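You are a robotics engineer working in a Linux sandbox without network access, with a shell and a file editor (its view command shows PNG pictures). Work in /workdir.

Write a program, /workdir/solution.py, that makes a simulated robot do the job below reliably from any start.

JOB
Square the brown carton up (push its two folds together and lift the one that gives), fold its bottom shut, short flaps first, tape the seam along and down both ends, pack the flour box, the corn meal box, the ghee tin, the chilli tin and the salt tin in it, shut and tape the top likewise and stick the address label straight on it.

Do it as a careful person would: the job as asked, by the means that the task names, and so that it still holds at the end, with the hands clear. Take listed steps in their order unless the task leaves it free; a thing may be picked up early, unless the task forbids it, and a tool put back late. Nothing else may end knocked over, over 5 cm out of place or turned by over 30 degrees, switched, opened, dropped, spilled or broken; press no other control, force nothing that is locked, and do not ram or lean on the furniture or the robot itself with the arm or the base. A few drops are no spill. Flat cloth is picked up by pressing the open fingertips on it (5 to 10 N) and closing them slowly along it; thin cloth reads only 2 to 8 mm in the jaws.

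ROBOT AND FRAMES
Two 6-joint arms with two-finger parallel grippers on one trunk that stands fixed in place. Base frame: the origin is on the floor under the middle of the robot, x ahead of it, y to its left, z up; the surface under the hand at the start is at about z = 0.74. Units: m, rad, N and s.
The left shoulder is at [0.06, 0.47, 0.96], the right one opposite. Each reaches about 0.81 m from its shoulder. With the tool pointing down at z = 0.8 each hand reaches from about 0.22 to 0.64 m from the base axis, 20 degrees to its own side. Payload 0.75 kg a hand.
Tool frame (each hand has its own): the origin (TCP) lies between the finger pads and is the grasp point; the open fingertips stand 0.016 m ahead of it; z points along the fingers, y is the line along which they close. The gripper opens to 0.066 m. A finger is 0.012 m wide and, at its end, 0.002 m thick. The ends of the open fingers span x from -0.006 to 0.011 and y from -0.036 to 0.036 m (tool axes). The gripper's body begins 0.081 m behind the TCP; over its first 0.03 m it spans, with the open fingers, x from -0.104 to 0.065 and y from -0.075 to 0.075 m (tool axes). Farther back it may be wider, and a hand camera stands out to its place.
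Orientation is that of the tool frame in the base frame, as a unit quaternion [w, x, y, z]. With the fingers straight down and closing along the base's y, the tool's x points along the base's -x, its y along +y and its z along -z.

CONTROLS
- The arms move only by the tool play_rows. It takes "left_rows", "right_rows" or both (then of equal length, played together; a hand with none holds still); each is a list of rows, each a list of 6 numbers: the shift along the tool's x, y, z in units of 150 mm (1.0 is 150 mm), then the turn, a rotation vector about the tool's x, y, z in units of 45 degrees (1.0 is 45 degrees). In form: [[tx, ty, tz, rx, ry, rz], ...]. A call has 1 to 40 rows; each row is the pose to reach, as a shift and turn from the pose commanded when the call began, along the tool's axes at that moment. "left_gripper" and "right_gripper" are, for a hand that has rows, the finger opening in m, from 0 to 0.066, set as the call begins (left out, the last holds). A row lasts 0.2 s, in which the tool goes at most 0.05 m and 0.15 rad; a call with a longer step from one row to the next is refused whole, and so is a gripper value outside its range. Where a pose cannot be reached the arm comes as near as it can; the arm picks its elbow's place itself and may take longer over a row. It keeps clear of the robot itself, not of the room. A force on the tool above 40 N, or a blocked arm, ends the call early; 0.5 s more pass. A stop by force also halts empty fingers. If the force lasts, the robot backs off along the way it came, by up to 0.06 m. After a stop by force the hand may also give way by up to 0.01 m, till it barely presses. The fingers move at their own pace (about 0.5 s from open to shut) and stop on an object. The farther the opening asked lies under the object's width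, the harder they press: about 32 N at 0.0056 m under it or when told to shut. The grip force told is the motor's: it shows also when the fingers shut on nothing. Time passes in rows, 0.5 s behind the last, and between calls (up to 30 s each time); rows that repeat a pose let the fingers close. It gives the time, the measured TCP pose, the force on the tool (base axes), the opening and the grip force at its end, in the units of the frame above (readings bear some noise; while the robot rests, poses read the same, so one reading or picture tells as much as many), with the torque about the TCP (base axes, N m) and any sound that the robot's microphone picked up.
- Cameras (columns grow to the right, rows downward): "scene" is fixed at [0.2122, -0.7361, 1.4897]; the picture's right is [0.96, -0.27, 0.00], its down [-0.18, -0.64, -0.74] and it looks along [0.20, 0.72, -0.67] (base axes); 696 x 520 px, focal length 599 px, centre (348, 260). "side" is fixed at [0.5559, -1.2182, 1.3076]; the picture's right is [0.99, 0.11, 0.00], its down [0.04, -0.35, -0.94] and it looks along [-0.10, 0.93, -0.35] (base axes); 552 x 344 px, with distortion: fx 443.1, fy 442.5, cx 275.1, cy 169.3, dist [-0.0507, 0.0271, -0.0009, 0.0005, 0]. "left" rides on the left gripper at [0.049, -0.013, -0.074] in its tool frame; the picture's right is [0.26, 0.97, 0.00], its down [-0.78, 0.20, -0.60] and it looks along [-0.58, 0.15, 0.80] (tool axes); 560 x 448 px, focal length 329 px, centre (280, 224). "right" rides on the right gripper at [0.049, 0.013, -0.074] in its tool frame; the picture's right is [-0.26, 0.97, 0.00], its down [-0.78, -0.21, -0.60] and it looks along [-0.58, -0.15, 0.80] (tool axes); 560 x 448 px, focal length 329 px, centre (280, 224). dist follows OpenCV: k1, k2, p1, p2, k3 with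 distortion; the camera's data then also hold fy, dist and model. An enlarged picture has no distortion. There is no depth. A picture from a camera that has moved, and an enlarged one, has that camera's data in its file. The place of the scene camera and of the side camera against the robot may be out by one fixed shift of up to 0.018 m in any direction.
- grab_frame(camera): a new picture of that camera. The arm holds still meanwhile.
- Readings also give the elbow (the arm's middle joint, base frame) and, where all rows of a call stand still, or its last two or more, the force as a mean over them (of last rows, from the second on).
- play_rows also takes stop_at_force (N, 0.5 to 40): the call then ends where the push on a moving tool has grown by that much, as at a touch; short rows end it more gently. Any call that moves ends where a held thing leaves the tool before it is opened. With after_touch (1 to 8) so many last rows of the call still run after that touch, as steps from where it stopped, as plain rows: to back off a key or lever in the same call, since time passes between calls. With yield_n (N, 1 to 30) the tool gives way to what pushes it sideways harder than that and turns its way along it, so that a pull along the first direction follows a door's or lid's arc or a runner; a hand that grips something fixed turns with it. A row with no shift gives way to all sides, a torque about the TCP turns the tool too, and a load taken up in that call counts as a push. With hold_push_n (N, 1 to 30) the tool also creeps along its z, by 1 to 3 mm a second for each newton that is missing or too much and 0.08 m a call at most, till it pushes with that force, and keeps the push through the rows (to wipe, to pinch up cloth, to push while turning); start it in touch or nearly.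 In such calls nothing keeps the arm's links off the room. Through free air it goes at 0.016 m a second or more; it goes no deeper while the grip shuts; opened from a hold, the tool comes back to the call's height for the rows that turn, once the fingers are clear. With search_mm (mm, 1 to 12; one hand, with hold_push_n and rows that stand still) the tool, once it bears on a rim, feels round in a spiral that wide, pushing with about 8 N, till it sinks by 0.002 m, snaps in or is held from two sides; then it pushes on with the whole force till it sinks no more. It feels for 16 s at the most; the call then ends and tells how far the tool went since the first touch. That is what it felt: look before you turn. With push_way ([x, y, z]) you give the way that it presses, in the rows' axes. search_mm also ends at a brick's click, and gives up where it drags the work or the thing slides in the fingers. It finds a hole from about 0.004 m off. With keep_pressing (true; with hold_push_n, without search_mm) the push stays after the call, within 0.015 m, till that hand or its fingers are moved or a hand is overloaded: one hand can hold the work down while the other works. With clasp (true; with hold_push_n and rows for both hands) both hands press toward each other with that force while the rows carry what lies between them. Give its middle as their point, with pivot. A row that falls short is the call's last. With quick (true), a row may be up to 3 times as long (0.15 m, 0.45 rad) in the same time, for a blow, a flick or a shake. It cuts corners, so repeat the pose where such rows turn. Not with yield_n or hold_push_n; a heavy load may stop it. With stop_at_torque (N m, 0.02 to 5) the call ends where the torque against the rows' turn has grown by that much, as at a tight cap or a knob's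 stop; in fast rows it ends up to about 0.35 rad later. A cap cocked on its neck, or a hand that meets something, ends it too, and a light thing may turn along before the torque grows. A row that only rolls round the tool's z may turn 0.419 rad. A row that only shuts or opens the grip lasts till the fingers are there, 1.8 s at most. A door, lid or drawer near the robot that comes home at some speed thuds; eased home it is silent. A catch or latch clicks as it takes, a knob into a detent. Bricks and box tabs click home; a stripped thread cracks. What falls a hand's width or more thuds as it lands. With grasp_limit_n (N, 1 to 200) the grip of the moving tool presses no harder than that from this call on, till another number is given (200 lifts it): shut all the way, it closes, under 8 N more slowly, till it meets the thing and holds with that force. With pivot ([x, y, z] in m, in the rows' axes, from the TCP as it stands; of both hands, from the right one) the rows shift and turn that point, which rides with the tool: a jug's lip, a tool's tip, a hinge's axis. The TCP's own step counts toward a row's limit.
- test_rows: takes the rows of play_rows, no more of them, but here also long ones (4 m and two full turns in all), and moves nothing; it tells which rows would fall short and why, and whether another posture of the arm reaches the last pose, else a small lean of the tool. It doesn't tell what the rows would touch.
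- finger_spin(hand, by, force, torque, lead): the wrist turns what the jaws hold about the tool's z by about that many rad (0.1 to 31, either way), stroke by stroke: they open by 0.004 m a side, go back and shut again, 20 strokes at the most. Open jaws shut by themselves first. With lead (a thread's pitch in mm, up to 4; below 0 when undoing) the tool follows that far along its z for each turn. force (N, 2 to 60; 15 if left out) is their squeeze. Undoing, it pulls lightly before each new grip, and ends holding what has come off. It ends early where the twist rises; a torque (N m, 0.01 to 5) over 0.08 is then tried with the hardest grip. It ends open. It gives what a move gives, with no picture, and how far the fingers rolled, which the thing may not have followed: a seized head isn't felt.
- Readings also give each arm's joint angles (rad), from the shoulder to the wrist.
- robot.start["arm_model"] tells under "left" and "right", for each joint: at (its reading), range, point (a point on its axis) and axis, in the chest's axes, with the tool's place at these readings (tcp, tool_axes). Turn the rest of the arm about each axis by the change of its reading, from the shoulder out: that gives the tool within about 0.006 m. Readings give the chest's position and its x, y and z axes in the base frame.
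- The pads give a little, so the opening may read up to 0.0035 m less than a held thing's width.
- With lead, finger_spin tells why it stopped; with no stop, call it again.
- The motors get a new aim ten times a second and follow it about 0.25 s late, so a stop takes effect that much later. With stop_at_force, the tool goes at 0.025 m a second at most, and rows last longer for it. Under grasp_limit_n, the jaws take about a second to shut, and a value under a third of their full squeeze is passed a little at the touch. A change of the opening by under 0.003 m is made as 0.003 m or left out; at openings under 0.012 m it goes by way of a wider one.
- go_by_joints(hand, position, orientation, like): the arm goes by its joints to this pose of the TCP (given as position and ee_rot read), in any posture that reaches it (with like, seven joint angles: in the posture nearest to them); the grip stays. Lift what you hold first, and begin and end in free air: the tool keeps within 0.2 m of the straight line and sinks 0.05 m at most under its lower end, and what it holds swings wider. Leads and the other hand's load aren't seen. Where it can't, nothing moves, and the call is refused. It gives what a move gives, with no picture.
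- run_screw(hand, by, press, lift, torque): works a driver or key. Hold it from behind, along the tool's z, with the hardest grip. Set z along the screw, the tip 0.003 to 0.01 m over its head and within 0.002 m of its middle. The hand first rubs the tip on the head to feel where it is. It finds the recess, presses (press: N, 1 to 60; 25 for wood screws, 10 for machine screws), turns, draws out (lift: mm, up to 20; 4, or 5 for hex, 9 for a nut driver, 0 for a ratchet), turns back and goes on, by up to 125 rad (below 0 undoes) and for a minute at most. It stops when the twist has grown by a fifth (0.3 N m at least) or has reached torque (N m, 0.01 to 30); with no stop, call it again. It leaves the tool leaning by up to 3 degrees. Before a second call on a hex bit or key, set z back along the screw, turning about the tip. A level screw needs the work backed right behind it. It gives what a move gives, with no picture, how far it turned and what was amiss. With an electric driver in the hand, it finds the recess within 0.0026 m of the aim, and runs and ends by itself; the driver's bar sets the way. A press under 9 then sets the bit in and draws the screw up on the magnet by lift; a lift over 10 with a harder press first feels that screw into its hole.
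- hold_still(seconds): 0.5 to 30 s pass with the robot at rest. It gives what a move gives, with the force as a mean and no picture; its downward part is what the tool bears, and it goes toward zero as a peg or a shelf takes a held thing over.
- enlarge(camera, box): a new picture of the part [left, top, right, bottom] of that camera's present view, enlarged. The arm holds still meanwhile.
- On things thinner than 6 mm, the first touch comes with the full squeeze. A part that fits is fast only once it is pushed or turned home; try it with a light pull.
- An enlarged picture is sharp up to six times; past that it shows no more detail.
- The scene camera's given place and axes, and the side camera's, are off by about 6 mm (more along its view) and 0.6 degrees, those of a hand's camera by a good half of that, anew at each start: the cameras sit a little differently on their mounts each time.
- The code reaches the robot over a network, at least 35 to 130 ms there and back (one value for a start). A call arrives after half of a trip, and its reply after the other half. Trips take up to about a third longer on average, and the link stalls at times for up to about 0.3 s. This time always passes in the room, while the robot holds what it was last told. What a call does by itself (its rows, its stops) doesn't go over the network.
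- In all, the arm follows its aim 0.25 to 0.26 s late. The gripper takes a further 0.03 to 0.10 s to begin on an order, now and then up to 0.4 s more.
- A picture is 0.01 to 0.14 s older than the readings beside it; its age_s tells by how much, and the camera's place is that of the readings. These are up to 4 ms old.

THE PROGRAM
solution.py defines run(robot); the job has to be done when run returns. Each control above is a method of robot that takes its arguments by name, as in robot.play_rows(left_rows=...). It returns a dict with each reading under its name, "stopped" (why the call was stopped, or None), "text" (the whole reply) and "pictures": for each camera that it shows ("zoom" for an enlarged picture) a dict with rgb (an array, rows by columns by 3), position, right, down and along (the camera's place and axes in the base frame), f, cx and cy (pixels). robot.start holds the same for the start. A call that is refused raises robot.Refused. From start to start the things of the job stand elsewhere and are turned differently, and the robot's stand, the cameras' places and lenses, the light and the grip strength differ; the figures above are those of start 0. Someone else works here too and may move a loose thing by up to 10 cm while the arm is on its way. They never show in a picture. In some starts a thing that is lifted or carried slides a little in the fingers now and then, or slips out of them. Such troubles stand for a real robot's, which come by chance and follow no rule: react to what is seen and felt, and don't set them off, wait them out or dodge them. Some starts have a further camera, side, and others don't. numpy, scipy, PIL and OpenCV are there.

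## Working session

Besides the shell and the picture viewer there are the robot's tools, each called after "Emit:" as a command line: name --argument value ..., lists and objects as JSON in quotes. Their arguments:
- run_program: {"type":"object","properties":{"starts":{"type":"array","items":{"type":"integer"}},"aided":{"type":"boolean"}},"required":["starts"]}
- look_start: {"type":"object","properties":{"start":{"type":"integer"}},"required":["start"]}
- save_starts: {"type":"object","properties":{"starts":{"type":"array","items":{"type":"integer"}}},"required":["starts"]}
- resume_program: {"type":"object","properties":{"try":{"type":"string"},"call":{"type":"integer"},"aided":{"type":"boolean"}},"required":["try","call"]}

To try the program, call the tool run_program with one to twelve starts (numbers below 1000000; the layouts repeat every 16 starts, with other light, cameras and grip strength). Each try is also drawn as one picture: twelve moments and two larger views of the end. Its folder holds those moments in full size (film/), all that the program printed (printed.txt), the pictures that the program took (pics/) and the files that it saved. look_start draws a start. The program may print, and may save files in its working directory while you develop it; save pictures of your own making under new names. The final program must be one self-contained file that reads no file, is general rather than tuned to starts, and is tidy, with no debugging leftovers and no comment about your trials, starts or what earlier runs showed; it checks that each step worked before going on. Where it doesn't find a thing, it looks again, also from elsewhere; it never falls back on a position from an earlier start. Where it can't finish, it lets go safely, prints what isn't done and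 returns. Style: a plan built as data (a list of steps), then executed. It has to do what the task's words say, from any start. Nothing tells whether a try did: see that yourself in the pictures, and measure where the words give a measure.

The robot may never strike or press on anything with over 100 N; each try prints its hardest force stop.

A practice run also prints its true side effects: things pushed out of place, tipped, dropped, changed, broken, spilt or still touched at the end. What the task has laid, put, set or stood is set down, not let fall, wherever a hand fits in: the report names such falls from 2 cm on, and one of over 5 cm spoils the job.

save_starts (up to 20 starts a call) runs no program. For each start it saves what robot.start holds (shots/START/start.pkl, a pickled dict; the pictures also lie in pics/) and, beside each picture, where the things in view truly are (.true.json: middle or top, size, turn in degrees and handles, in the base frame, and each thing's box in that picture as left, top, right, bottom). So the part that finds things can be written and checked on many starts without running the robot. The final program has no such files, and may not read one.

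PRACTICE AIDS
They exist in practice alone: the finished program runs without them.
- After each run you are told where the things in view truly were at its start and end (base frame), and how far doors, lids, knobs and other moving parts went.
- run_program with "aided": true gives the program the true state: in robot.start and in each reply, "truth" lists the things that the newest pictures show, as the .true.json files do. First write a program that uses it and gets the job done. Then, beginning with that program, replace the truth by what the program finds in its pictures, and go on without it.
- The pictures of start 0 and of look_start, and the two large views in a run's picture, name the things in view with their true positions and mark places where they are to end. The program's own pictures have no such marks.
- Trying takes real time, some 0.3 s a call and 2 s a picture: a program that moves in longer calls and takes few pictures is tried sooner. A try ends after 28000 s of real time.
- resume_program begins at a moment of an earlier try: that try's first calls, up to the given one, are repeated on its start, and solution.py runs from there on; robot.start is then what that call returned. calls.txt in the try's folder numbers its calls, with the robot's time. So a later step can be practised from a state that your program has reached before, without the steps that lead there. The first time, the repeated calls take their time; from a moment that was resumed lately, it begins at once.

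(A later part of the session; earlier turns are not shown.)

Emit:
run_program --starts '[82,90,91,94,95,96,98,86,87,83]' --aided true

```text
start 82: the program ran to its end; ended at 1417 s after 698 calls; force stops 0; side effects: none; picture: runs/118_start82/film.png
truly, at the start (base frame, m): brown carton middle [0.37, 0.205, 0.742], turned -90.0 degrees; flour box middle [0.495, 0.374, 0.761], turned 74.0 degrees; brown carton inside top [0.325, 0.205, 0.818], turned -90.0 degrees; corn meal box middle [0.442, 0.542, 0.761], turned -91.0 degrees; ghee tin middle [0.342, 0.431, 0.761], turned 68.0 degrees; chilli tin middle [0.23, 0.383, 0.758], turned -97.0 degrees; salt tin middle [0.267, 0.513, 0.758], turned -13.0 degrees; address label middle [0.475, -0.31, 0.815], turned -90.0 degrees; brown carton back bottom flap middle [0.281, 0.055, 0.751], turned to 0.0 degrees (shut 90.0, open 0.0); brown carton right bottom flap middle [0.285, 0.025, 0.744], turned to -0.0 degrees (shut 90.0, open 0.0); brown carton back wall middle [0.37, 0.055, 0.751], turned to 178.0 degrees (shut 90.0, open 0.0); brown carton right wall middle [0.37, 0.025, 0.744], turned to 2.0 degrees (shut 90.0, open 0.0); brown carton front bottom flap middle [0.281, 0.205, 0.742], turned to 0.0 degrees (shut 90.0, open 0.0); brown carton back top flap middle [0.459, 0.055, 0.751], turned to 0.0 degrees (shut 90.0, open 0.0); brown carton left bottom flap middle [0.285, 0.235, 0.748], turned to 0.0 degrees (shut 90.0, open 0.0); red tape gun middle [0.384, -0.151, 0.769], turned 10.0 degrees
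truly, at the end (base frame, m): brown carton middle [0.326, -0.03, 0.792], turned 165.0 degrees; flour box middle [0.296, 0.064, 0.81], turned 165.0 degrees; brown carton inside top [0.346, 0.044, 0.748], turned 165.0 degrees; corn meal box middle [0.298, 0.063, 0.768], turned -14.0 degrees; ghee tin middle [0.391, -0.012, 0.768], turned 18.0 degrees; chilli tin middle [0.412, 0.059, 0.765], turned -49.0 degrees; salt tin middle [0.36, 0.045, 0.764], turned -39.0 degrees; address label middle [0.331, 0.011, 0.845], turned -106.0 degrees; label feeder middle [0.501, -0.31, 0.777], turned -90.0 degrees; brown carton back top flap middle [0.352, 0.082, 0.843], turned to 90.2 degrees (shut 90.0, open 0.0); brown carton back wall middle [0.362, 0.119, 0.792], turned to 91.7 degrees (shut 90.0, open 0.0); red tape gun middle [0.383, -0.148, 0.769], turned 10.0 degrees; brown carton right top flap middle [0.278, 0.064, 0.839], turned to 89.9 degrees (shut 90.0, open 0.0); brown carton right wall middle [0.241, 0.073, 0.792], turned to 88.3 degrees (shut 90.0, open 0.0); brown carton left top flap middle [0.41, 0.026, 0.839], turned to 89.9 degrees (shut 90.0, open 0.0); brown carton front top flap middle [0.336, 0.007, 0.843], turned to 90.2 degrees (shut 90.0, open 0.0)
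truly, parts that move: brown carton back bottom flap turns from 90 (shut) to 0 (open) degrees: 0 at the start, -1.9 to 90.4 on the way, 90 at the end; brown carton right bottom flap turns from 90 (shut) to 0 (open) degrees: -0 at the start, -0 to 145.9 on the way, 89.7 at the end; brown carton back wall turns from 90 (shut) to 0 (open) degrees: 178 at the start, 45 to 178 on the way, 91.7 at the end; brown carton right wall turns from 90 (shut) to 0 (open) degrees: 2 at the start, 2 to 135 on the way, 88.3 at the end; brown carton front bottom flap turns from 90 (shut) to 0 (open) degrees: 0 at the start, 0 to 90.4 on the way, 90 at the end; brown carton back top flap turns from 90 (shut) to 0 (open) degrees: 0 at the start, -101.6 to 90.3 on the way, 90.2 at the end; brown carton left bottom flap turns from 90 (shut) to 0 (open) degrees: 0 at the start, 0 to 149.6 on the way, 89.7 at the end; brown carton left wall turns from 90 (shut) to 0 (open) degrees: 2 at the start, 2 to 96.5 on the way, 88.3 at the end

start 90: the program ran to its end; ended at 1385 s after 698 calls; force stops 0; side effects: none; picture: runs/118_start90/film.png
truly, at the start (base frame, m): brown carton middle [0.387, 0.111, 0.742], turned -110.0 degrees; flour box middle [0.315, 0.455, 0.761], turned -58.0 degrees; brown carton inside top [0.345, 0.127, 0.818], turned -110.0 degrees; corn meal box middle [0.451, 0.34, 0.761], turned -175.0 degrees; ghee tin middle [0.34, 0.303, 0.761], turned -114.0 degrees; chilli tin middle [0.228, 0.221, 0.758], turned -87.0 degrees; salt tin middle [0.568, 0.326, 0.758], turned -19.0 degrees; address label middle [0.539, -0.428, 0.815], turned -80.0 degrees; brown carton left bottom flap middle [0.318, 0.169, 0.748], turned to 0.0 degrees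 (shut 90.0, open 0.0); brown carton front bottom flap middle [0.304, 0.142, 0.742], turned to 0.0 degrees (shut 90.0, open 0.0); brown carton left wall middle [0.397, 0.139, 0.748], turned to 2.0 degrees (shut 90.0, open 0.0); brown carton back bottom flap middle [0.251, 0.002, 0.751], turned to 0.0 degrees (shut 90.0, open 0.0); brown carton back wall middle [0.334, -0.029, 0.751], turned to 178.0 degrees (shut 90.0, open 0.0); brown carton right bottom flap middle [0.244, -0.028, 0.744], turned to -0.0 degrees (shut 90.0, open 0.0); brown carton right wall middle [0.324, -0.058, 0.744], turned to 2.0 degrees (shut 90.0, open 0.0); brown carton back top flap middle [0.418, -0.06, 0.751], turned to 0.0 degrees (shut 90.0, open 0.0)
truly, at the end (base frame, m): brown carton middle [0.334, -0.039, 0.792], turned 160.0 degrees; flour box middle [0.312, 0.057, 0.768], turned -20.0 degrees; brown carton inside top [0.36, 0.033, 0.748], turned 160.0 degrees; corn meal box middle [0.31, 0.056, 0.81], turned -20.0 degrees; ghee tin middle [0.399, -0.03, 0.768], turned -180.0 degrees; chilli tin middle [0.425, 0.044, 0.765], turned -61.0 degrees; salt tin middle [0.373, 0.03, 0.764], turned -25.0 degrees; address label middle [0.349, 0.006, 0.845], turned -109.0 degrees; red tape gun middle [0.472, -0.267, 0.769], turned -2.0 degrees; brown carton back top flap middle [0.367, 0.071, 0.843], turned to 90.3 degrees (shut 90.0, open 0.0); brown carton back wall middle [0.379, 0.107, 0.792], turned to 92.6 degrees (shut 90.0, open 0.0); brown carton right top flap middle [0.292, 0.059, 0.839], turned to 90.0 degrees (shut 90.0, open 0.0); label feeder middle [0.565, -0.423, 0.777], turned -80.0 degrees; brown carton right wall middle [0.256, 0.07, 0.792], turned to 87.4 degrees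 (shut 90.0, open 0.0); brown carton front top flap middle [0.346, -0.003, 0.843], turned to 90.3 degrees (shut 90.0, open 0.0); brown carton left top flap middle [0.421, 0.009, 0.839], turned to 90.0 degrees (shut 90.0, open 0.0)
truly, parts that move: brown carton left bottom flap turns from 90 (shut) to 0 (open) degrees: 0 at the start, 0 to 147.4 on the way, 89.7 at the end; brown carton front bottom flap turns from 90 (shut) to 0 (open) degrees: 0 at the start, 0 to 90.3 on the way, 90 at the end; brown carton left wall turns from 90 (shut) to 0 (open) degrees: 2 at the start, 2 to 97.7 on the way, 87.4 at the end; brown carton back bottom flap turns from 90 (shut) to 0 (open) degrees: 0 at the start, -1.3 to 90.3 on the way, 90 at the end; brown carton back wall turns from 90 (shut) to 0 (open) degrees: 178 at the start, 45 to 178 on the way, 92.6 at the end; brown carton right bottom flap turns from 90 (shut) to 0 (open) degrees: -0 at the start, -0 to 147.5 on the way, 89.7 at the end; brown carton right wall turns from 90 (shut) to 0 (open) degrees: 2 at the start, 2 to 135 on the way, 87.4 at the end; brown carton back top flap turns from 90 (shut) to 0 (open) degrees: 0 at the start, -102.6 to 90.3 on the way, 90.3 at the end

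start 91: the program ran to its end; ended at 1809 s after 885 calls; force stops 0; side effects: none; picture: runs/118_start91/film.png
truly, at the start (base frame, m): brown carton middle [0.469, 0.184, 0.742], turned -81.0 degrees; flour box middle [0.587, 0.405, 0.761], turned 154.0 degrees; brown carton inside top [0.425, 0.177, 0.818], turned -81.0 degrees; corn meal box middle [0.614, 0.588, 0.761], turned 156.0 degrees; ghee tin middle [0.444, 0.489, 0.761], turned -97.0 degrees; chilli tin middle [0.46, 0.574, 0.758], turned 103.0 degrees; salt tin middle [0.392, 0.374, 0.758], turned 94.0 degrees; address label middle [0.637, -0.327, 0.815], turned -85.0 degrees; brown carton back bottom flap middle [0.404, 0.022, 0.751], turned to 0.0 degrees (shut 90.0, open 0.0); brown carton right bottom flap middle [0.412, -0.007, 0.744], turned to -0.0 degrees (shut 90.0, open 0.0); brown carton front bottom flap middle [0.382, 0.17, 0.742], turned to 0.0 degrees (shut 90.0, open 0.0); brown carton left bottom flap middle [0.381, 0.201, 0.748], turned to 0.0 degrees (shut 90.0, open 0.0); brown carton back wall middle [0.492, 0.035, 0.751], turned to 178.0 degrees (shut 90.0, open 0.0); brown carton right wall middle [0.496, 0.005, 0.744], turned to 2.0 degrees (shut 90.0, open 0.0); brown carton left wall middle [0.465, 0.213, 0.748], turned to 2.0 degrees (shut 90.0, open 0.0); brown carton back top flap middle [0.58, 0.049, 0.751], turned to 0.0 degrees (shut 90.0, open 0.0)
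truly, at the end (base frame, m): brown carton middle [0.338, -0.044, 0.792], turned 159.0 degrees; flour box middle [0.318, 0.05, 0.768], turned 160.0 degrees; brown carton inside top [0.365, 0.028, 0.748], turned 159.0 degrees; corn meal box middle [0.316, 0.051, 0.81], turned -21.0 degrees; ghee tin middle [0.402, -0.03, 0.768], turned -163.0 degrees; chilli tin middle [0.433, 0.036, 0.765], turned 108.0 degrees; salt tin middle [0.38, 0.023, 0.764], turned 89.0 degrees; address label middle [0.351, -0.001, 0.845], turned -111.0 degrees; brown carton back top flap middle [0.375, 0.065, 0.843], turned to 90.2 degrees (shut 90.0, open 0.0); brown carton back wall middle [0.388, 0.101, 0.792], turned to 91.7 degrees (shut 90.0, open 0.0); brown carton right top flap middle [0.299, 0.054, 0.839], turned to 89.9 degrees (shut 90.0, open 0.0); brown carton right wall middle [0.263, 0.066, 0.792], turned to 88.3 degrees (shut 90.0, open 0.0); brown carton front top flap middle [0.351, -0.008, 0.843], turned to 90.2 degrees (shut 90.0, open 0.0); brown carton left top flap middle [0.427, 0.003, 0.839], turned to 89.9 degrees (shut 90.0, open 0.0); brown carton back bottom flap middle [0.375, 0.065, 0.742], turned to 90.0 degrees (shut 90.0, open 0.0); brown carton right bottom flap middle [0.299, 0.054, 0.745], turned to 89.7 degrees (shut 90.0, open 0.0)
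truly, parts that move: brown carton back bottom flap turns from 90 (shut) to 0 (open) degrees: 0 at the start, -2 to 90.4 on the way, 90 at the end; brown carton right bottom flap turns from 90 (shut) to 0 (open) degrees: -0 at the start, -0 to 144.6 on the way, 89.7 at the end; brown carton front bottom flap turns from 90 (shut) to 0 (open) degrees: 0 at the start, 0 to 90.4 on the way, 90 at the end; brown carton left bottom flap turns from 90 (shut) to 0 (open) degrees: 0 at the start, 0 to 148.5 on the way, 89.7 at the end; brown carton back wall turns from 90 (shut) to 0 (open) degrees: 178 at the start, 45 to 178 on the way, 91.7 at the end; brown carton right wall turns from 90 (shut) to 0 (open) degrees: 2 at the start, 2 to 135 on the way, 88.3 at the end; brown carton left wall turns from 90 (shut) to 0 (open) degrees: 2 at the start, 2 to 97.3 on the way, 88.3 at the end; brown carton back top flap turns from 90 (shut) to 0 (open) degrees: 0 at the start, -105.3 to 90.3 on the way, 90.2 at the end

start 94: the program ran to its end; ended at 1526 s after 747 calls; force stops 0; side effects: none; picture: runs/118_start94/film.png
truly, at the start (base frame, m): brown carton middle [0.52, 0.205, 0.742], turned -90.0 degrees; flour box middle [0.652, 0.369, 0.761], turned -37.0 degrees; brown carton inside top [0.475, 0.205, 0.818], turned -90.0 degrees; corn meal box middle [0.653, 0.546, 0.761], turned 9.0 degrees; ghee tin middle [0.374, 0.515, 0.761], turned 85.0 degrees; chilli tin middle [0.564, 0.565, 0.758], turned 38.0 degrees; salt tin middle [0.346, 0.404, 0.758], turned 89.0 degrees; address label middle [0.625, -0.31, 0.815], turned -90.0 degrees; brown carton back bottom flap middle [0.431, 0.055, 0.751], turned to 0.0 degrees (shut 90.0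, open 0.0); brown carton right bottom flap middle [0.435, 0.025, 0.744], turned to -0.0 degrees (shut 90.0, open 0.0); brown carton front bottom flap middle [0.431, 0.205, 0.742], turned to 0.0 degrees (shut 90.0, open 0.0); brown carton back wall middle [0.52, 0.055, 0.751], turned to 178.0 degrees (shut 90.0, open 0.0); brown carton right wall middle [0.52, 0.025, 0.744], turned to 2.0 degrees (shut 90.0, open 0.0); brown carton left bottom flap middle [0.435, 0.235, 0.748], turned to 0.0 degrees (shut 90.0, open 0.0); brown carton left wall middle [0.52, 0.235, 0.748], turned to 2.0 degrees (shut 90.0, open 0.0); red tape gun middle [0.534, -0.151, 0.769], turned 10.0 degrees
truly, at the end (base frame, m): brown carton middle [0.346, -0.026, 0.792], turned 165.0 degrees; flour box middle [0.316, 0.066, 0.768], turned -14.0 degrees; brown carton inside top [0.366, 0.048, 0.748], turned 165.0 degrees; corn meal box middle [0.312, 0.064, 0.81], turned 166.0 degrees; ghee tin middle [0.406, -0.008, 0.768], turned 12.0 degrees; chilli tin middle [0.432, 0.062, 0.765], turned 21.0 degrees; salt tin middle [0.372, 0.045, 0.761], turned 85.0 degrees; address label middle [0.355, 0.014, 0.845], turned -105.0 degrees; brown carton back top flap middle [0.373, 0.086, 0.843], turned to 90.2 degrees (shut 90.0, open 0.0); brown carton back wall middle [0.383, 0.123, 0.792], turned to 91.6 degrees (shut 90.0, open 0.0); brown carton right top flap middle [0.298, 0.067, 0.839], turned to 89.9 degrees (shut 90.0, open 0.0); brown carton right wall middle [0.261, 0.077, 0.792], turned to 88.4 degrees (shut 90.0, open 0.0); brown carton left top flap middle [0.43, 0.029, 0.839], turned to 89.9 degrees (shut 90.0, open 0.0); brown carton front top flap middle [0.356, 0.011, 0.843],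 turned to 90.2 degrees (shut 90.0, open 0.0); brown carton back bottom flap middle [0.373, 0.086, 0.742], turned to 90.0 degrees (shut 90.0, open 0.0); red tape gun middle [0.532, -0.15, 0.769], turned -6.0 degrees
truly, parts that move: brown carton back bottom flap turns from 90 (shut) to 0 (open) degrees: 0 at the start, -2 to 90.4 on the way, 90 at the end; brown carton right bottom flap turns from 90 (shut) to 0 (open) degrees: -0 at the start, -0 to 143.1 on the way, 89.7 at the end; brown carton front bottom flap turns from 90 (shut) to 0 (open) degrees: 0 at the start, 0 to 90.4 on the way, 90 at the end; brown carton back wall turns from 90 (shut) to 0 (open) degrees: 178 at the start, 45 to 178 on the way, 91.6 at the end; brown carton right wall turns from 90 (shut) to 0 (open) degrees: 2 at the start, 2 to 135 on the way, 88.4 at the end; brown carton left bottom flap turns from 90 (shut) to 0 (open) degrees: 0 at the start, 0 to 149.9 on the way, 89.7 at the end; brown carton left wall turns from 90 (shut) to 0 (open) degrees: 2 at the start, 2 to 97.8 on the way, 88.4 at the end; brown carton left top flap turns from 90 (shut) to 0 (open) degrees: 0 at the start, -102 to 123.4 on the way, 89.9 at the end

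start 95: the program ran to its end; ended at 1366 s after 678 calls; force stops 1, the hardest at 40 N; side effects: none; picture: runs/118_start95/film.png
truly, at the start (base frame, m): brown carton middle [0.384, 0.122, 0.742], turned -64.0 degrees; flour box middle [0.608, 0.331, 0.761], turned -108.0 degrees; brown carton inside top [0.344, 0.102, 0.818], turned -64.0 degrees; corn meal box middle [0.592, 0.47, 0.761], turned -7.0 degrees; ghee tin middle [0.478, 0.466, 0.761], turned 96.0 degrees; chilli tin middle [0.363, 0.296, 0.758], turned -109.0 degrees; salt tin middle [0.333, 0.382, 0.758], turned 98.0 degrees; address label middle [0.491, -0.431, 0.815], turned -87.0 degrees; brown carton front bottom flap middle [0.304, 0.082, 0.742], turned to 0.0 degrees (shut 90.0, open 0.0); brown carton left bottom flap middle [0.294, 0.111, 0.748], turned to 0.0 degrees (shut 90.0, open 0.0); brown carton back bottom flap middle [0.371, -0.052, 0.751], turned to 0.0 degrees (shut 90.0, open 0.0); brown carton left wall middle [0.37, 0.149, 0.748], turned to 2.0 degrees (shut 90.0, open 0.0); brown carton back wall middle [0.45, -0.012, 0.751], turned to 178.0 degrees (shut 90.0, open 0.0); brown carton left top flap middle [0.446, 0.187, 0.748], turned to 0.0 degrees (shut 90.0, open 0.0); brown carton front top flap middle [0.463, 0.161, 0.742], turned to 0.0 degrees (shut 90.0, open 0.0); brown carton back top flap middle [0.53, 0.027, 0.751], turned to 0.0 degrees (shut 90.0, open 0.0)
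truly, at the end (base frame, m): brown carton middle [0.333, -0.039, 0.792], turned 160.0 degrees; flour box middle [0.308, 0.058, 0.81], turned -20.0 degrees; corn meal box middle [0.309, 0.057, 0.768], turned -19.0 degrees; ghee tin middle [0.395, -0.027, 0.768], turned 31.0 degrees; chilli tin middle [0.427, 0.04, 0.765], turned -73.0 degrees; salt tin middle [0.364, 0.033, 0.761], turned 99.0 degrees; address label middle [0.345, 0.007, 0.845], turned -110.0 degrees; red tape gun middle [0.466, -0.239, 0.769], turned 16.0 degrees; brown carton back top flap middle [0.366, 0.072, 0.843], turned to 90.3 degrees (shut 90.0, open 0.0); brown carton back wall middle [0.379, 0.108, 0.792], turned to 92.5 degrees (shut 90.0, open 0.0); label feeder middle [0.517, -0.43, 0.777], turned -87.0 degrees; brown carton right top flap middle [0.292, 0.06, 0.839], turned to 90.0 degrees (shut 90.0, open 0.0); brown carton right wall middle [0.256, 0.071, 0.792], turned to 87.5 degrees (shut 90.0, open 0.0); brown carton front top flap middle [0.346, -0.003, 0.843], turned to 90.3 degrees (shut 90.0, open 0.0); brown carton left top flap middle [0.42, 0.01, 0.839], turned to 90.0 degrees (shut 90.0, open 0.0); brown carton back bottom flap middle [0.366, 0.072, 0.742], turned to 90.0 degrees (shut 90.0, open 0.0)
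truly, parts that move: brown carton front bottom flap turns from 90 (shut) to 0 (open) degrees: 0 at the start, 0 to 90.3 on the way, 90 at the end; brown carton left bottom flap turns from 90 (shut) to 0 (open) degrees: 0 at the start, 0 to 149 on the way, 89.7 at the end; brown carton back bottom flap turns from 90 (shut) to 0 (open) degrees: 0 at the start, -2 to 90.3 on the way, 90 at the end; brown carton left wall turns from 90 (shut) to 0 (open) degrees: 2 at the start, 2 to 135 on the way, 87.5 at the end; brown carton back wall turns from 90 (shut) to 0 (open) degrees: 178 at the start, 45 to 178 on the way, 92.5 at the end; brown carton left top flap turns from 90 (shut) to 0 (open) degrees: 0 at the start, -104.1 to 128.9 on the way, 90 at the end; brown carton front top flap turns from 90 (shut) to 0 (open) degrees: 0 at the start, -104.7 to 90.3 on the way, 90.3 at the end; brown carton back top flap turns from 90 (shut) to 0 (open) degrees: 0 at the start, -104.2 to 90.3 on the way, 90.3 at the end

start 96: the program ran to its end; ended at 1411 s after 688 calls; force stops 0; side effects: none; picture: runs/118_start96/film.png
truly, at the start (base frame, m): brown carton middle [0.462, 0.106, 0.742], turned -84.0 degrees; flour box middle [0.452, 0.278, 0.761], turned -101.0 degrees; brown carton inside top [0.418, 0.102, 0.818], turned -84.0 degrees; corn meal box middle [0.575, 0.474, 0.761], turned -98.0 degrees; ghee tin middle [0.455, 0.432, 0.761], turned 67.0 degrees; chilli tin middle [0.633, 0.324, 0.758], turned 168.0 degrees; salt tin middle [0.328, 0.259, 0.758], turned -134.0 degrees; address label middle [0.528, -0.42, 0.815], turned -88.0 degrees; brown carton back bottom flap middle [0.39, -0.052, 0.751], turned to 0.0 degrees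 (shut 90.0, open 0.0); brown carton front bottom flap middle [0.374, 0.097, 0.742], turned to 0.0 degrees (shut 90.0, open 0.0); brown carton right bottom flap middle [0.397, -0.082, 0.744], turned to -0.0 degrees (shut 90.0, open 0.0); brown carton left bottom flap middle [0.375, 0.127, 0.748], turned to 0.0 degrees (shut 90.0, open 0.0); brown carton back wall middle [0.478, -0.043, 0.751], turned to 178.0 degrees (shut 90.0, open 0.0); brown carton left wall middle [0.459, 0.136, 0.748], turned to 2.0 degrees (shut 90.0, open 0.0); brown carton back top flap middle [0.567, -0.033, 0.751], turned to 0.0 degrees (shut 90.0, open 0.0); brown carton left top flap middle [0.544, 0.145, 0.748], turned to 0.0 degrees (shut 90.0, open 0.0)
truly, at the end (base frame, m): brown carton middle [0.35, -0.04, 0.792], turned 159.0 degrees; flour box middle [0.327, 0.055, 0.768], turned -21.0 degrees; brown carton inside top [0.377, 0.032, 0.748], turned 159.0 degrees; corn meal box middle [0.328, 0.06, 0.81], turned -21.0 degrees; ghee tin middle [0.412, -0.029, 0.768], turned 5.0 degrees; chilli tin middle [0.44, 0.045, 0.765], turned -157.0 degrees; salt tin middle [0.383, 0.034, 0.761], turned -135.0 degrees; address label middle [0.362, 0.006, 0.845], turned -111.0 degrees; red tape gun middle [0.459, -0.233, 0.769], turned 6.0 degrees; brown carton back top flap middle [0.385, 0.07, 0.843], turned to 90.3 degrees (shut 90.0, open 0.0); brown carton right top flap middle [0.31, 0.059, 0.839], turned to 90.0 degrees (shut 90.0, open 0.0); brown carton back wall middle [0.398, 0.106, 0.792], turned to 92.6 degrees (shut 90.0, open 0.0); label feeder middle [0.554, -0.419, 0.777], turned -88.0 degrees; brown carton right wall middle [0.274, 0.071, 0.792], turned to 87.4 degrees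 (shut 90.0, open 0.0); brown carton front top flap middle [0.363, -0.005, 0.843], turned to 90.3 degrees (shut 90.0, open 0.0); brown carton left top flap middle [0.438, 0.007, 0.839], turned to 90.0 degrees (shut 90.0, open 0.0)
truly, parts that move: brown carton back bottom flap turns from 90 (shut) to 0 (open) degrees: 0 at the start, -1.9 to 90.3 on the way, 90 at the end; brown carton front bottom flap turns from 90 (shut) to 0 (open) degrees: 0 at the start, 0 to 90.3 on the way, 90 at the end; brown carton right bottom flap turns from 90 (shut) to 0 (open) degrees: -0 at the start, -0 to 149.8 on the way, 89.7 at the end; brown carton left bottom flap turns from 90 (shut) to 0 (open) degrees: 0 at the start, 0 to 149.6 on the way, 89.7 at the end; brown carton back wall turns from 90 (shut) to 0 (open) degrees: 178 at the start, 45 to 178 on the way, 92.6 at the end; brown carton left wall turns from 90 (shut) to 0 (open) degrees: 2 at the start, 2 to 97.3 on the way, 87.4 at the end; brown carton back top flap turns from 90 (shut) to 0 (open) degrees: 0 at the start, -103.9 to 90.3 on the way, 90.3 at the end; brown carton left top flap turns from 90 (shut) to 0 (open) degrees: 0 at the start, -104.6 to 129.5 on the way, 90 at the end

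start 98: the program ran to its end; ended at 1418 s after 676 calls; force stops 0; side effects: none; picture: runs/118_start98/film.png
truly, at the start (base frame, m): brown carton middle [0.37, 0.205, 0.742], turned -90.0 degrees; flour box middle [0.495, 0.374, 0.761], turned 74.0 degrees; brown carton inside top [0.325, 0.205, 0.818], turned -90.0 degrees; corn meal box middle [0.442, 0.542, 0.761], turned -91.0 degrees; ghee tin middle [0.342, 0.431, 0.761], turned 68.0 degrees; chilli tin middle [0.23, 0.383, 0.758], turned -97.0 degrees; salt tin middle [0.267, 0.513, 0.758], turned -13.0 degrees; address label middle [0.475, -0.31, 0.815], turned -90.0 degrees; brown carton back bottom flap middle [0.281, 0.055, 0.751], turned to 0.0 degrees (shut 90.0, open 0.0); brown carton back wall middle [0.37, 0.055, 0.751], turned to 178.0 degrees (shut 90.0, open 0.0); brown carton left wall middle [0.37, 0.235, 0.748], turned to 2.0 degrees (shut 90.0, open 0.0); brown carton left bottom flap middle [0.285, 0.235, 0.748], turned to 0.0 degrees (shut 90.0, open 0.0); red tape gun middle [0.384, -0.151, 0.769], turned 10.0 degrees; brown carton left top flap middle [0.455, 0.235, 0.748], turned to 0.0 degrees (shut 90.0, open 0.0); brown carton back top flap middle [0.459, 0.055, 0.751], turned to 0.0 degrees (shut 90.0, open 0.0); brown carton front bottom flap middle [0.281, 0.205, 0.742], turned to 0.0 degrees (shut 90.0, open 0.0)
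truly, at the end (base frame, m): brown carton middle [0.346, -0.03, 0.792], turned 165.0 degrees; flour box middle [0.313, 0.063, 0.81], turned 165.0 degrees; corn meal box middle [0.316, 0.062, 0.768], turned -14.0 degrees; ghee tin middle [0.412, -0.013, 0.768], turned 14.0 degrees; chilli tin middle [0.433, 0.06, 0.765], turned -53.0 degrees; salt tin middle [0.372, 0.041, 0.761], turned -41.0 degrees; address label middle [0.355, 0.013, 0.845], turned -105.0 degrees; label feeder middle [0.501, -0.31, 0.777], turned -90.0 degrees; brown carton back top flap middle [0.374, 0.082, 0.843], turned to 90.3 degrees (shut 90.0, open 0.0); brown carton back wall middle [0.384, 0.119, 0.792], turned to 90.4 degrees (shut 90.0, open 0.0); red tape gun middle [0.381, -0.147, 0.769], turned 11.0 degrees; brown carton right top flap middle [0.298, 0.062, 0.839], turned to 89.9 degrees (shut 90.0, open 0.0); brown carton right wall middle [0.261, 0.072, 0.792], turned to 89.6 degrees (shut 90.0, open 0.0); brown carton left top flap middle [0.431, 0.027, 0.839], turned to 90.0 degrees (shut 90.0, open 0.0); brown carton front top flap middle [0.355, 0.007, 0.843], turned to 90.3 degrees (shut 90.0, open 0.0); brown carton back bottom flap middle [0.374, 0.082, 0.742], turned to 90.0 degrees (shut 90.0, open 0.0)
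truly, parts that move: brown carton back bottom flap turns from 90 (shut) to 0 (open) degrees: 0 at the start, -1.9 to 90.6 on the way, 90 at the end; brown carton back wall turns from 90 (shut) to 0 (open) degrees: 178 at the start, 45 to 178 on the way, 90.4 at the end; brown carton left wall turns from 90 (shut) to 0 (open) degrees: 2 at the start, 2 to 96.2 on the way, 89.6 at the end; brown carton left bottom flap turns from 90 (shut) to 0 (open) degrees: 0 at the start, 0 to 149.8 on the way, 89.7 at the end; brown carton left top flap turns from 90 (shut) to 0 (open) degrees: 0 at the start, -101.3 to 123.3 on the way, 90 at the end; brown carton back top flap turns from 90 (shut) to 0 (open) degrees: 0 at the start, -103.9 to 90.3 on the way, 90.3 at the end; brown carton front bottom flap turns from 90 (shut) to 0 (open) degrees: 0 at the start, 0 to 90.6 on the way, 90 at the end; brown carton front top flap turns from 90 (shut) to 0 (open) degrees: 0 at the start, -103.9 to 90.3 on the way, 90.3 at the end

start 86: the program ran to its end; ended at 1378 s after 694 calls; force stops 0; side effects: none; picture: runs/118_start86/film.png
truly, at the start (base frame, m): brown carton middle [0.461, 0.141, 0.742], turned -104.0 degrees; flour box middle [0.626, 0.404, 0.761], turned -100.0 degrees; brown carton inside top [0.417, 0.152, 0.818], turned -104.0 degrees; corn meal box middle [0.265, 0.304, 0.761], turned -10.0 degrees; ghee tin middle [0.525, 0.343, 0.761], turned 0.0 degrees; chilli tin middle [0.314, 0.462, 0.758], turned 159.0 degrees; salt tin middle [0.403, 0.332, 0.758], turned 148.0 degrees; address label middle [0.644, -0.371, 0.815], turned -96.0 degrees; brown carton back bottom flap middle [0.338, 0.017, 0.751], turned to 0.0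 degrees (shut 90.0, open 0.0); brown carton right bottom flap middle [0.335, -0.013, 0.744], turned to -0.0 degrees (shut 90.0, open 0.0); brown carton back wall middle [0.424, -0.004, 0.751], turned to 178.0 degrees (shut 90.0, open 0.0); brown carton right wall middle [0.417, -0.034, 0.744], turned to 2.0 degrees (shut 90.0, open 0.0); brown carton front bottom flap middle [0.374, 0.163, 0.742], turned to 0.0 degrees (shut 90.0, open 0.0); brown carton left bottom flap middle [0.385, 0.191, 0.748], turned to 0.0 degrees (shut 90.0, open 0.0); brown carton left wall middle [0.468, 0.171, 0.748], turned to 2.0 degrees (shut 90.0, open 0.0); brown carton back top flap middle [0.511, -0.026, 0.751], turned to 0.0 degrees (shut 90.0, open 0.0)
truly, at the end (base frame, m): brown carton middle [0.333, -0.045, 0.792], turned 160.0 degrees; flour box middle [0.312, 0.049, 0.81], turned -20.0 degrees; brown carton inside top [0.36, 0.027, 0.748], turned 160.0 degrees; corn meal box middle [0.313, 0.048, 0.768], turned -20.0 degrees; ghee tin middle [0.394, -0.027, 0.768], turned -52.0 degrees; chilli tin middle [0.429, 0.034, 0.765], turned -179.0 degrees; address label middle [0.346, -0.003, 0.845], turned -111.0 degrees; red tape gun middle [0.417, -0.208, 0.769], turned 21.0 degrees; brown carton back top flap middle [0.37, 0.064, 0.843], turned to 90.3 degrees (shut 90.0, open 0.0); brown carton back wall middle [0.383, 0.1, 0.792], turned to 91.5 degrees (shut 90.0, open 0.0); brown carton right top flap middle [0.294, 0.052, 0.839], turned to 90.0 degrees (shut 90.0, open 0.0); brown carton right wall middle [0.258, 0.065, 0.792], turned to 88.5 degrees (shut 90.0, open 0.0); brown carton front top flap middle [0.346, -0.009, 0.843], turned to 90.3 degrees (shut 90.0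, open 0.0); brown carton left top flap middle [0.422, 0.003, 0.839], turned to 90.0 degrees (shut 90.0, open 0.0); brown carton back bottom flap middle [0.37, 0.064, 0.742], turned to 90.0 degrees (shut 90.0, open 0.0); brown carton right bottom flap middle [0.294, 0.052, 0.745], turned to 89.7 degrees (shut 90.0, open 0.0)
truly, parts that move: brown carton back bottom flap turns from 90 (shut) to 0 (open) degrees: 0 at the start, -2 to 90.4 on the way, 90 at the end; brown carton right bottom flap turns from 90 (shut) to 0 (open) degrees: -0 at the start, -0 to 149.7 on the way, 89.7 at the end; brown carton back wall turns from 90 (shut) to 0 (open) degrees: 178 at the start, 45 to 178 on the way, 91.5 at the end; brown carton right wall turns from 90 (shut) to 0 (open) degrees: 2 at the start, 2 to 135 on the way, 88.5 at the end; brown carton front bottom flap turns from 90 (shut) to 0 (open) degrees: 0 at the start, 0 to 90.4 on the way, 90 at the end; brown carton left bottom flap turns from 90 (shut) to 0 (open) degrees: 0 at the start, 0 to 150.1 on the way, 89.7 at the end; brown carton left wall turns from 90 (shut) to 0 (open) degrees: 2 at the start, 2 to 97.3 on the way, 88.5 at the end; brown carton back top flap turns from 90 (shut) to 0 (open) degrees: 0 at the start, -101.8 to 90.3 on the way, 90.3 at the end

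start 87: the program ran to its end; ended at 1366 s after 687 calls; force stops 0; side effects: none; picture: runs/118_start87/film.png
truly, at the start (base frame, m): brown carton middle [0.419, 0.132, 0.742], turned -109.0 degrees; flour box middle [0.393, 0.371, 0.761], turned 1.0 degrees; brown carton inside top [0.377, 0.146, 0.818], turned -109.0 degrees; corn meal box middle [0.541, 0.351, 0.761], turned -175.0 degrees; ghee tin middle [0.291, 0.327, 0.761], turned 85.0 degrees; chilli tin middle [0.242, 0.409, 0.758], turned -69.0 degrees; salt tin middle [0.341, 0.53, 0.758], turned 84.0 degrees; address label middle [0.422, -0.469, 0.815], turned -67.0 degrees; brown carton back bottom flap middle [0.286, 0.019, 0.751], turned to 0.0 degrees (shut 90.0, open 0.0); brown carton right bottom flap middle [0.28, -0.011, 0.744], turned to -0.0 degrees (shut 90.0, open 0.0); brown carton back wall middle [0.37, -0.01, 0.751], turned to 178.0 degrees (shut 90.0, open 0.0); brown carton right wall middle [0.36, -0.039, 0.744], turned to 2.0 degrees (shut 90.0, open 0.0); brown carton front bottom flap middle [0.335, 0.161, 0.742], turned to 0.0 degrees (shut 90.0, open 0.0); brown carton left bottom flap middle [0.349, 0.188, 0.748], turned to 0.0 degrees (shut 90.0, open 0.0); brown carton left wall middle [0.429, 0.16, 0.748], turned to 2.0 degrees (shut 90.0, open 0.0); brown carton back top flap middle [0.454, -0.039, 0.751], turned to 0.0 degrees (shut 90.0, open 0.0)
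truly, at the end (base frame, m): brown carton middle [0.349, -0.046, 0.792], turned 160.0 degrees; flour box middle [0.33, 0.046, 0.768], turned 160.0 degrees; brown carton inside top [0.376, 0.026, 0.748], turned 160.0 degrees; corn meal box middle [0.328, 0.046, 0.81], turned -20.0 degrees; ghee tin middle [0.418, -0.04, 0.768], turned 18.0 degrees; chilli tin middle [0.444, 0.034, 0.765], turned -43.0 degrees; salt tin middle [0.39, 0.024, 0.763], turned 46.0 degrees; address label middle [0.361, -0.005, 0.845], turned -110.0 degrees; red tape gun middle [0.388, -0.268, 0.769], turned 5.0 degrees; label feeder middle [0.446, -0.459, 0.777], turned -67.0 degrees; brown carton back top flap middle [0.389, 0.062, 0.843], turned to 90.3 degrees (shut 90.0, open 0.0); brown carton back wall middle [0.402, 0.098, 0.792], turned to 90.1 degrees (shut 90.0, open 0.0); brown carton right top flap middle [0.311, 0.049, 0.839], turned to 90.0 degrees (shut 90.0, open 0.0); brown carton right wall middle [0.276, 0.063, 0.792], turned to 89.9 degrees (shut 90.0, open 0.0); brown carton front top flap middle [0.363, -0.01, 0.843], turned to 90.3 degrees (shut 90.0, open 0.0); brown carton left top flap middle [0.44, 0.002, 0.839], turned to 90.0 degrees (shut 90.0, open 0.0)
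truly, parts that move: brown carton back bottom flap turns from 90 (shut) to 0 (open) degrees: 0 at the start, -2 to 90.7 on the way, 90 at the end; brown carton right bottom flap turns from 90 (shut) to 0 (open) degrees: -0 at the start, -0 to 149.6 on the way, 89.7 at the end; brown carton back wall turns from 90 (shut) to 0 (open) degrees: 178 at the start, 45 to 178 on the way, 90.1 at the end; brown carton right wall turns from 90 (shut) to 0 (open) degrees: 2 at the start, 2 to 135 on the way, 89.9 at the end; brown carton front bottom flap turns from 90 (shut) to 0 (open) degrees: 0 at the start, 0 to 90.7 on the way, 90 at the end; brown carton left bottom flap turns from 90 (shut) to 0 (open) degrees: 0 at the start, 0 to 149.8 on the way, 89.7 at the end; brown carton left wall turns from 90 (shut) to 0 (open) degrees: 2 at the start, 2 to 97.5 on the way, 89.9 at the end; brown carton back top flap turns from 90 (shut) to 0 (open) degrees: 0 at the start, -103.2 to 90.3 on the way, 90.3 at the end

start 83: the program ran to its end; ended at 1375 s after 670 calls; force stops 0; side effects: none; picture: runs/118_start83/film.png
truly, at the start (base frame, m): brown carton middle [0.369, 0.206, 0.742], turned -80.0 degrees; flour box middle [0.594, 0.34, 0.761], turned 102.0 degrees; brown carton inside top [0.325, 0.199, 0.818], turned -80.0 degrees; corn meal box middle [0.336, 0.544, 0.761], turned 82.0 degrees; ghee tin middle [0.608, 0.475, 0.761], turned -56.0 degrees; chilli tin middle [0.525, 0.426, 0.758], turned 84.0 degrees; salt tin middle [0.286, 0.375, 0.758], turned -155.0 degrees; address label middle [0.431, -0.408, 0.815], turned -61.0 degrees; brown carton back bottom flap middle [0.307, 0.044, 0.751], turned to 0.0 degrees (shut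 90.0, open 0.0); brown carton right bottom flap middle [0.316, 0.015, 0.744], turned to -0.0 degrees (shut 90.0, open 0.0); brown carton back wall middle [0.394, 0.059, 0.751], turned to 178.0 degrees (shut 90.0, open 0.0); brown carton right wall middle [0.399, 0.029, 0.744], turned to 2.0 degrees (shut 90.0, open 0.0); brown carton front bottom flap middle [0.282, 0.192, 0.742], turned to 0.0 degrees (shut 90.0, open 0.0); brown carton left bottom flap middle [0.28, 0.222, 0.748], turned to 0.0 degrees (shut 90.0, open 0.0); brown carton back top flap middle [0.482, 0.073, 0.751], turned to 0.0 degrees (shut 90.0, open 0.0); brown carton right top flap middle [0.483, 0.043, 0.744], turned to -0.0 degrees (shut 90.0, open 0.0)
truly, at the end (base frame, m): brown carton middle [0.328, -0.04, 0.792], turned 159.0 degrees; flour box middle [0.306, 0.054, 0.81], turned 158.0 degrees; brown carton inside top [0.355, 0.031, 0.748], turned 159.0 degrees; corn meal box middle [0.307, 0.055, 0.768], turned 159.0 degrees; ghee tin middle [0.393, -0.032, 0.768], turned -128.0 degrees; chilli tin middle [0.424, 0.039, 0.765], turned 112.0 degrees; salt tin middle [0.371, 0.031, 0.764], turned -154.0 degrees; address label middle [0.343, 0.008, 0.845], turned -111.0 degrees; label feeder middle [0.454, -0.396, 0.777], turned -61.0 degrees; red tape gun middle [0.433, -0.198, 0.769], turned 0.0 degrees; brown carton back top flap middle [0.363, 0.07, 0.843], turned to 90.2 degrees (shut 90.0, open 0.0); brown carton back wall middle [0.377, 0.105, 0.792], turned to 92.6 degrees (shut 90.0, open 0.0); brown carton right top flap middle [0.289, 0.058, 0.839], turned to 89.9 degrees (shut 90.0, open 0.0); brown carton right wall middle [0.253, 0.071, 0.792], turned to 87.4 degrees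 (shut 90.0, open 0.0); brown carton front top flap middle [0.341, -0.005, 0.843], turned to 90.2 degrees (shut 90.0, open 0.0); brown carton left top flap middle [0.416, 0.006, 0.839], turned to 89.9 degrees (shut 90.0, open 0.0)
truly, parts that move: brown carton back bottom flap turns from 90 (shut) to 0 (open) degrees: 0 at the start, -2 to 90.3 on the way, 90 at the end; brown carton right bottom flap turns from 90 (shut) to 0 (open) degrees: -0 at the start, -0.1 to 147.9 on the way, 89.7 at the end; brown carton back wall turns from 90 (shut) to 0 (open) degrees: 178 at the start, 45 to 178 on the way, 92.6 at the end; brown carton right wall turns from 90 (shut) to 0 (open) degrees: 2 at the start, 2 to 135 on the way, 87.4 at the end; brown carton front bottom flap turns from 90 (shut) to 0 (open) degrees: 0 at the start, 0 to 90.3 on the way, 90 at the end; brown carton left bottom flap turns from 90 (shut) to 0 (open) degrees: 0 at the start, 0 to 145.5 on the way, 89.7 at the end; brown carton back top flap turns from 90 (shut) to 0 (open) degrees: 0 at the start, -105 to 90.3 on the way, 90.2 at the end; brown carton right top flap turns from 90 (shut) to 0 (open) degrees: -0 at the start, -101.3 to 95.4 on the way, 89.9 at the end
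```

```bash
cd /workdir/dev && ./sm 118 | cut -c1-190 | head -120
```

```text
-- 118_start82 == 16 park (call 696, 1409 s, view 106)
-- 118_start83 == 16 park (call 668, 1367 s, view 102)
-- 118_start86 == 16 park (call 692, 1370 s, view 111)
-- 118_start87 == 16 park (call 685, 1358 s, view 110)
 11 NOTE left hand  row 5 (row 5: the arm would meet the robot's body; short by 0.007 m and 0.0 rad)
-- 118_start90 == 16 park (call 696, 1377 s, view 110)
-- 118_start91 == 16 park (call 883, 1801 s, view 133)
 7 taped? False [0. 0.] [85. 91. 90. 90.]
 7 CHECK FAILED tape the bottom
 7 taped? False [0. 0.] [81. 89. 90. 90.]
 7 CHECK FAILED tape the bottom
-- 118_start94 == 16 park (call 745, 1518 s, view 116)
 7 taped? False [0. 0.] [86. 94. 90. 90.]
 7 CHECK FAILED tape the bottom
-- 118_start95 == 16 park (call 676, 1358 s, view 108)
 3 STOPPED stopped in row 3 (left hand): the force on the tool passed its limit at 40 N (the readings are from after the 216.0
-- 118_start96 == 16 park (call 686, 1403 s, view 106)
-- 118_start98 == 16 park (call 674, 1409 s, view 104)
```

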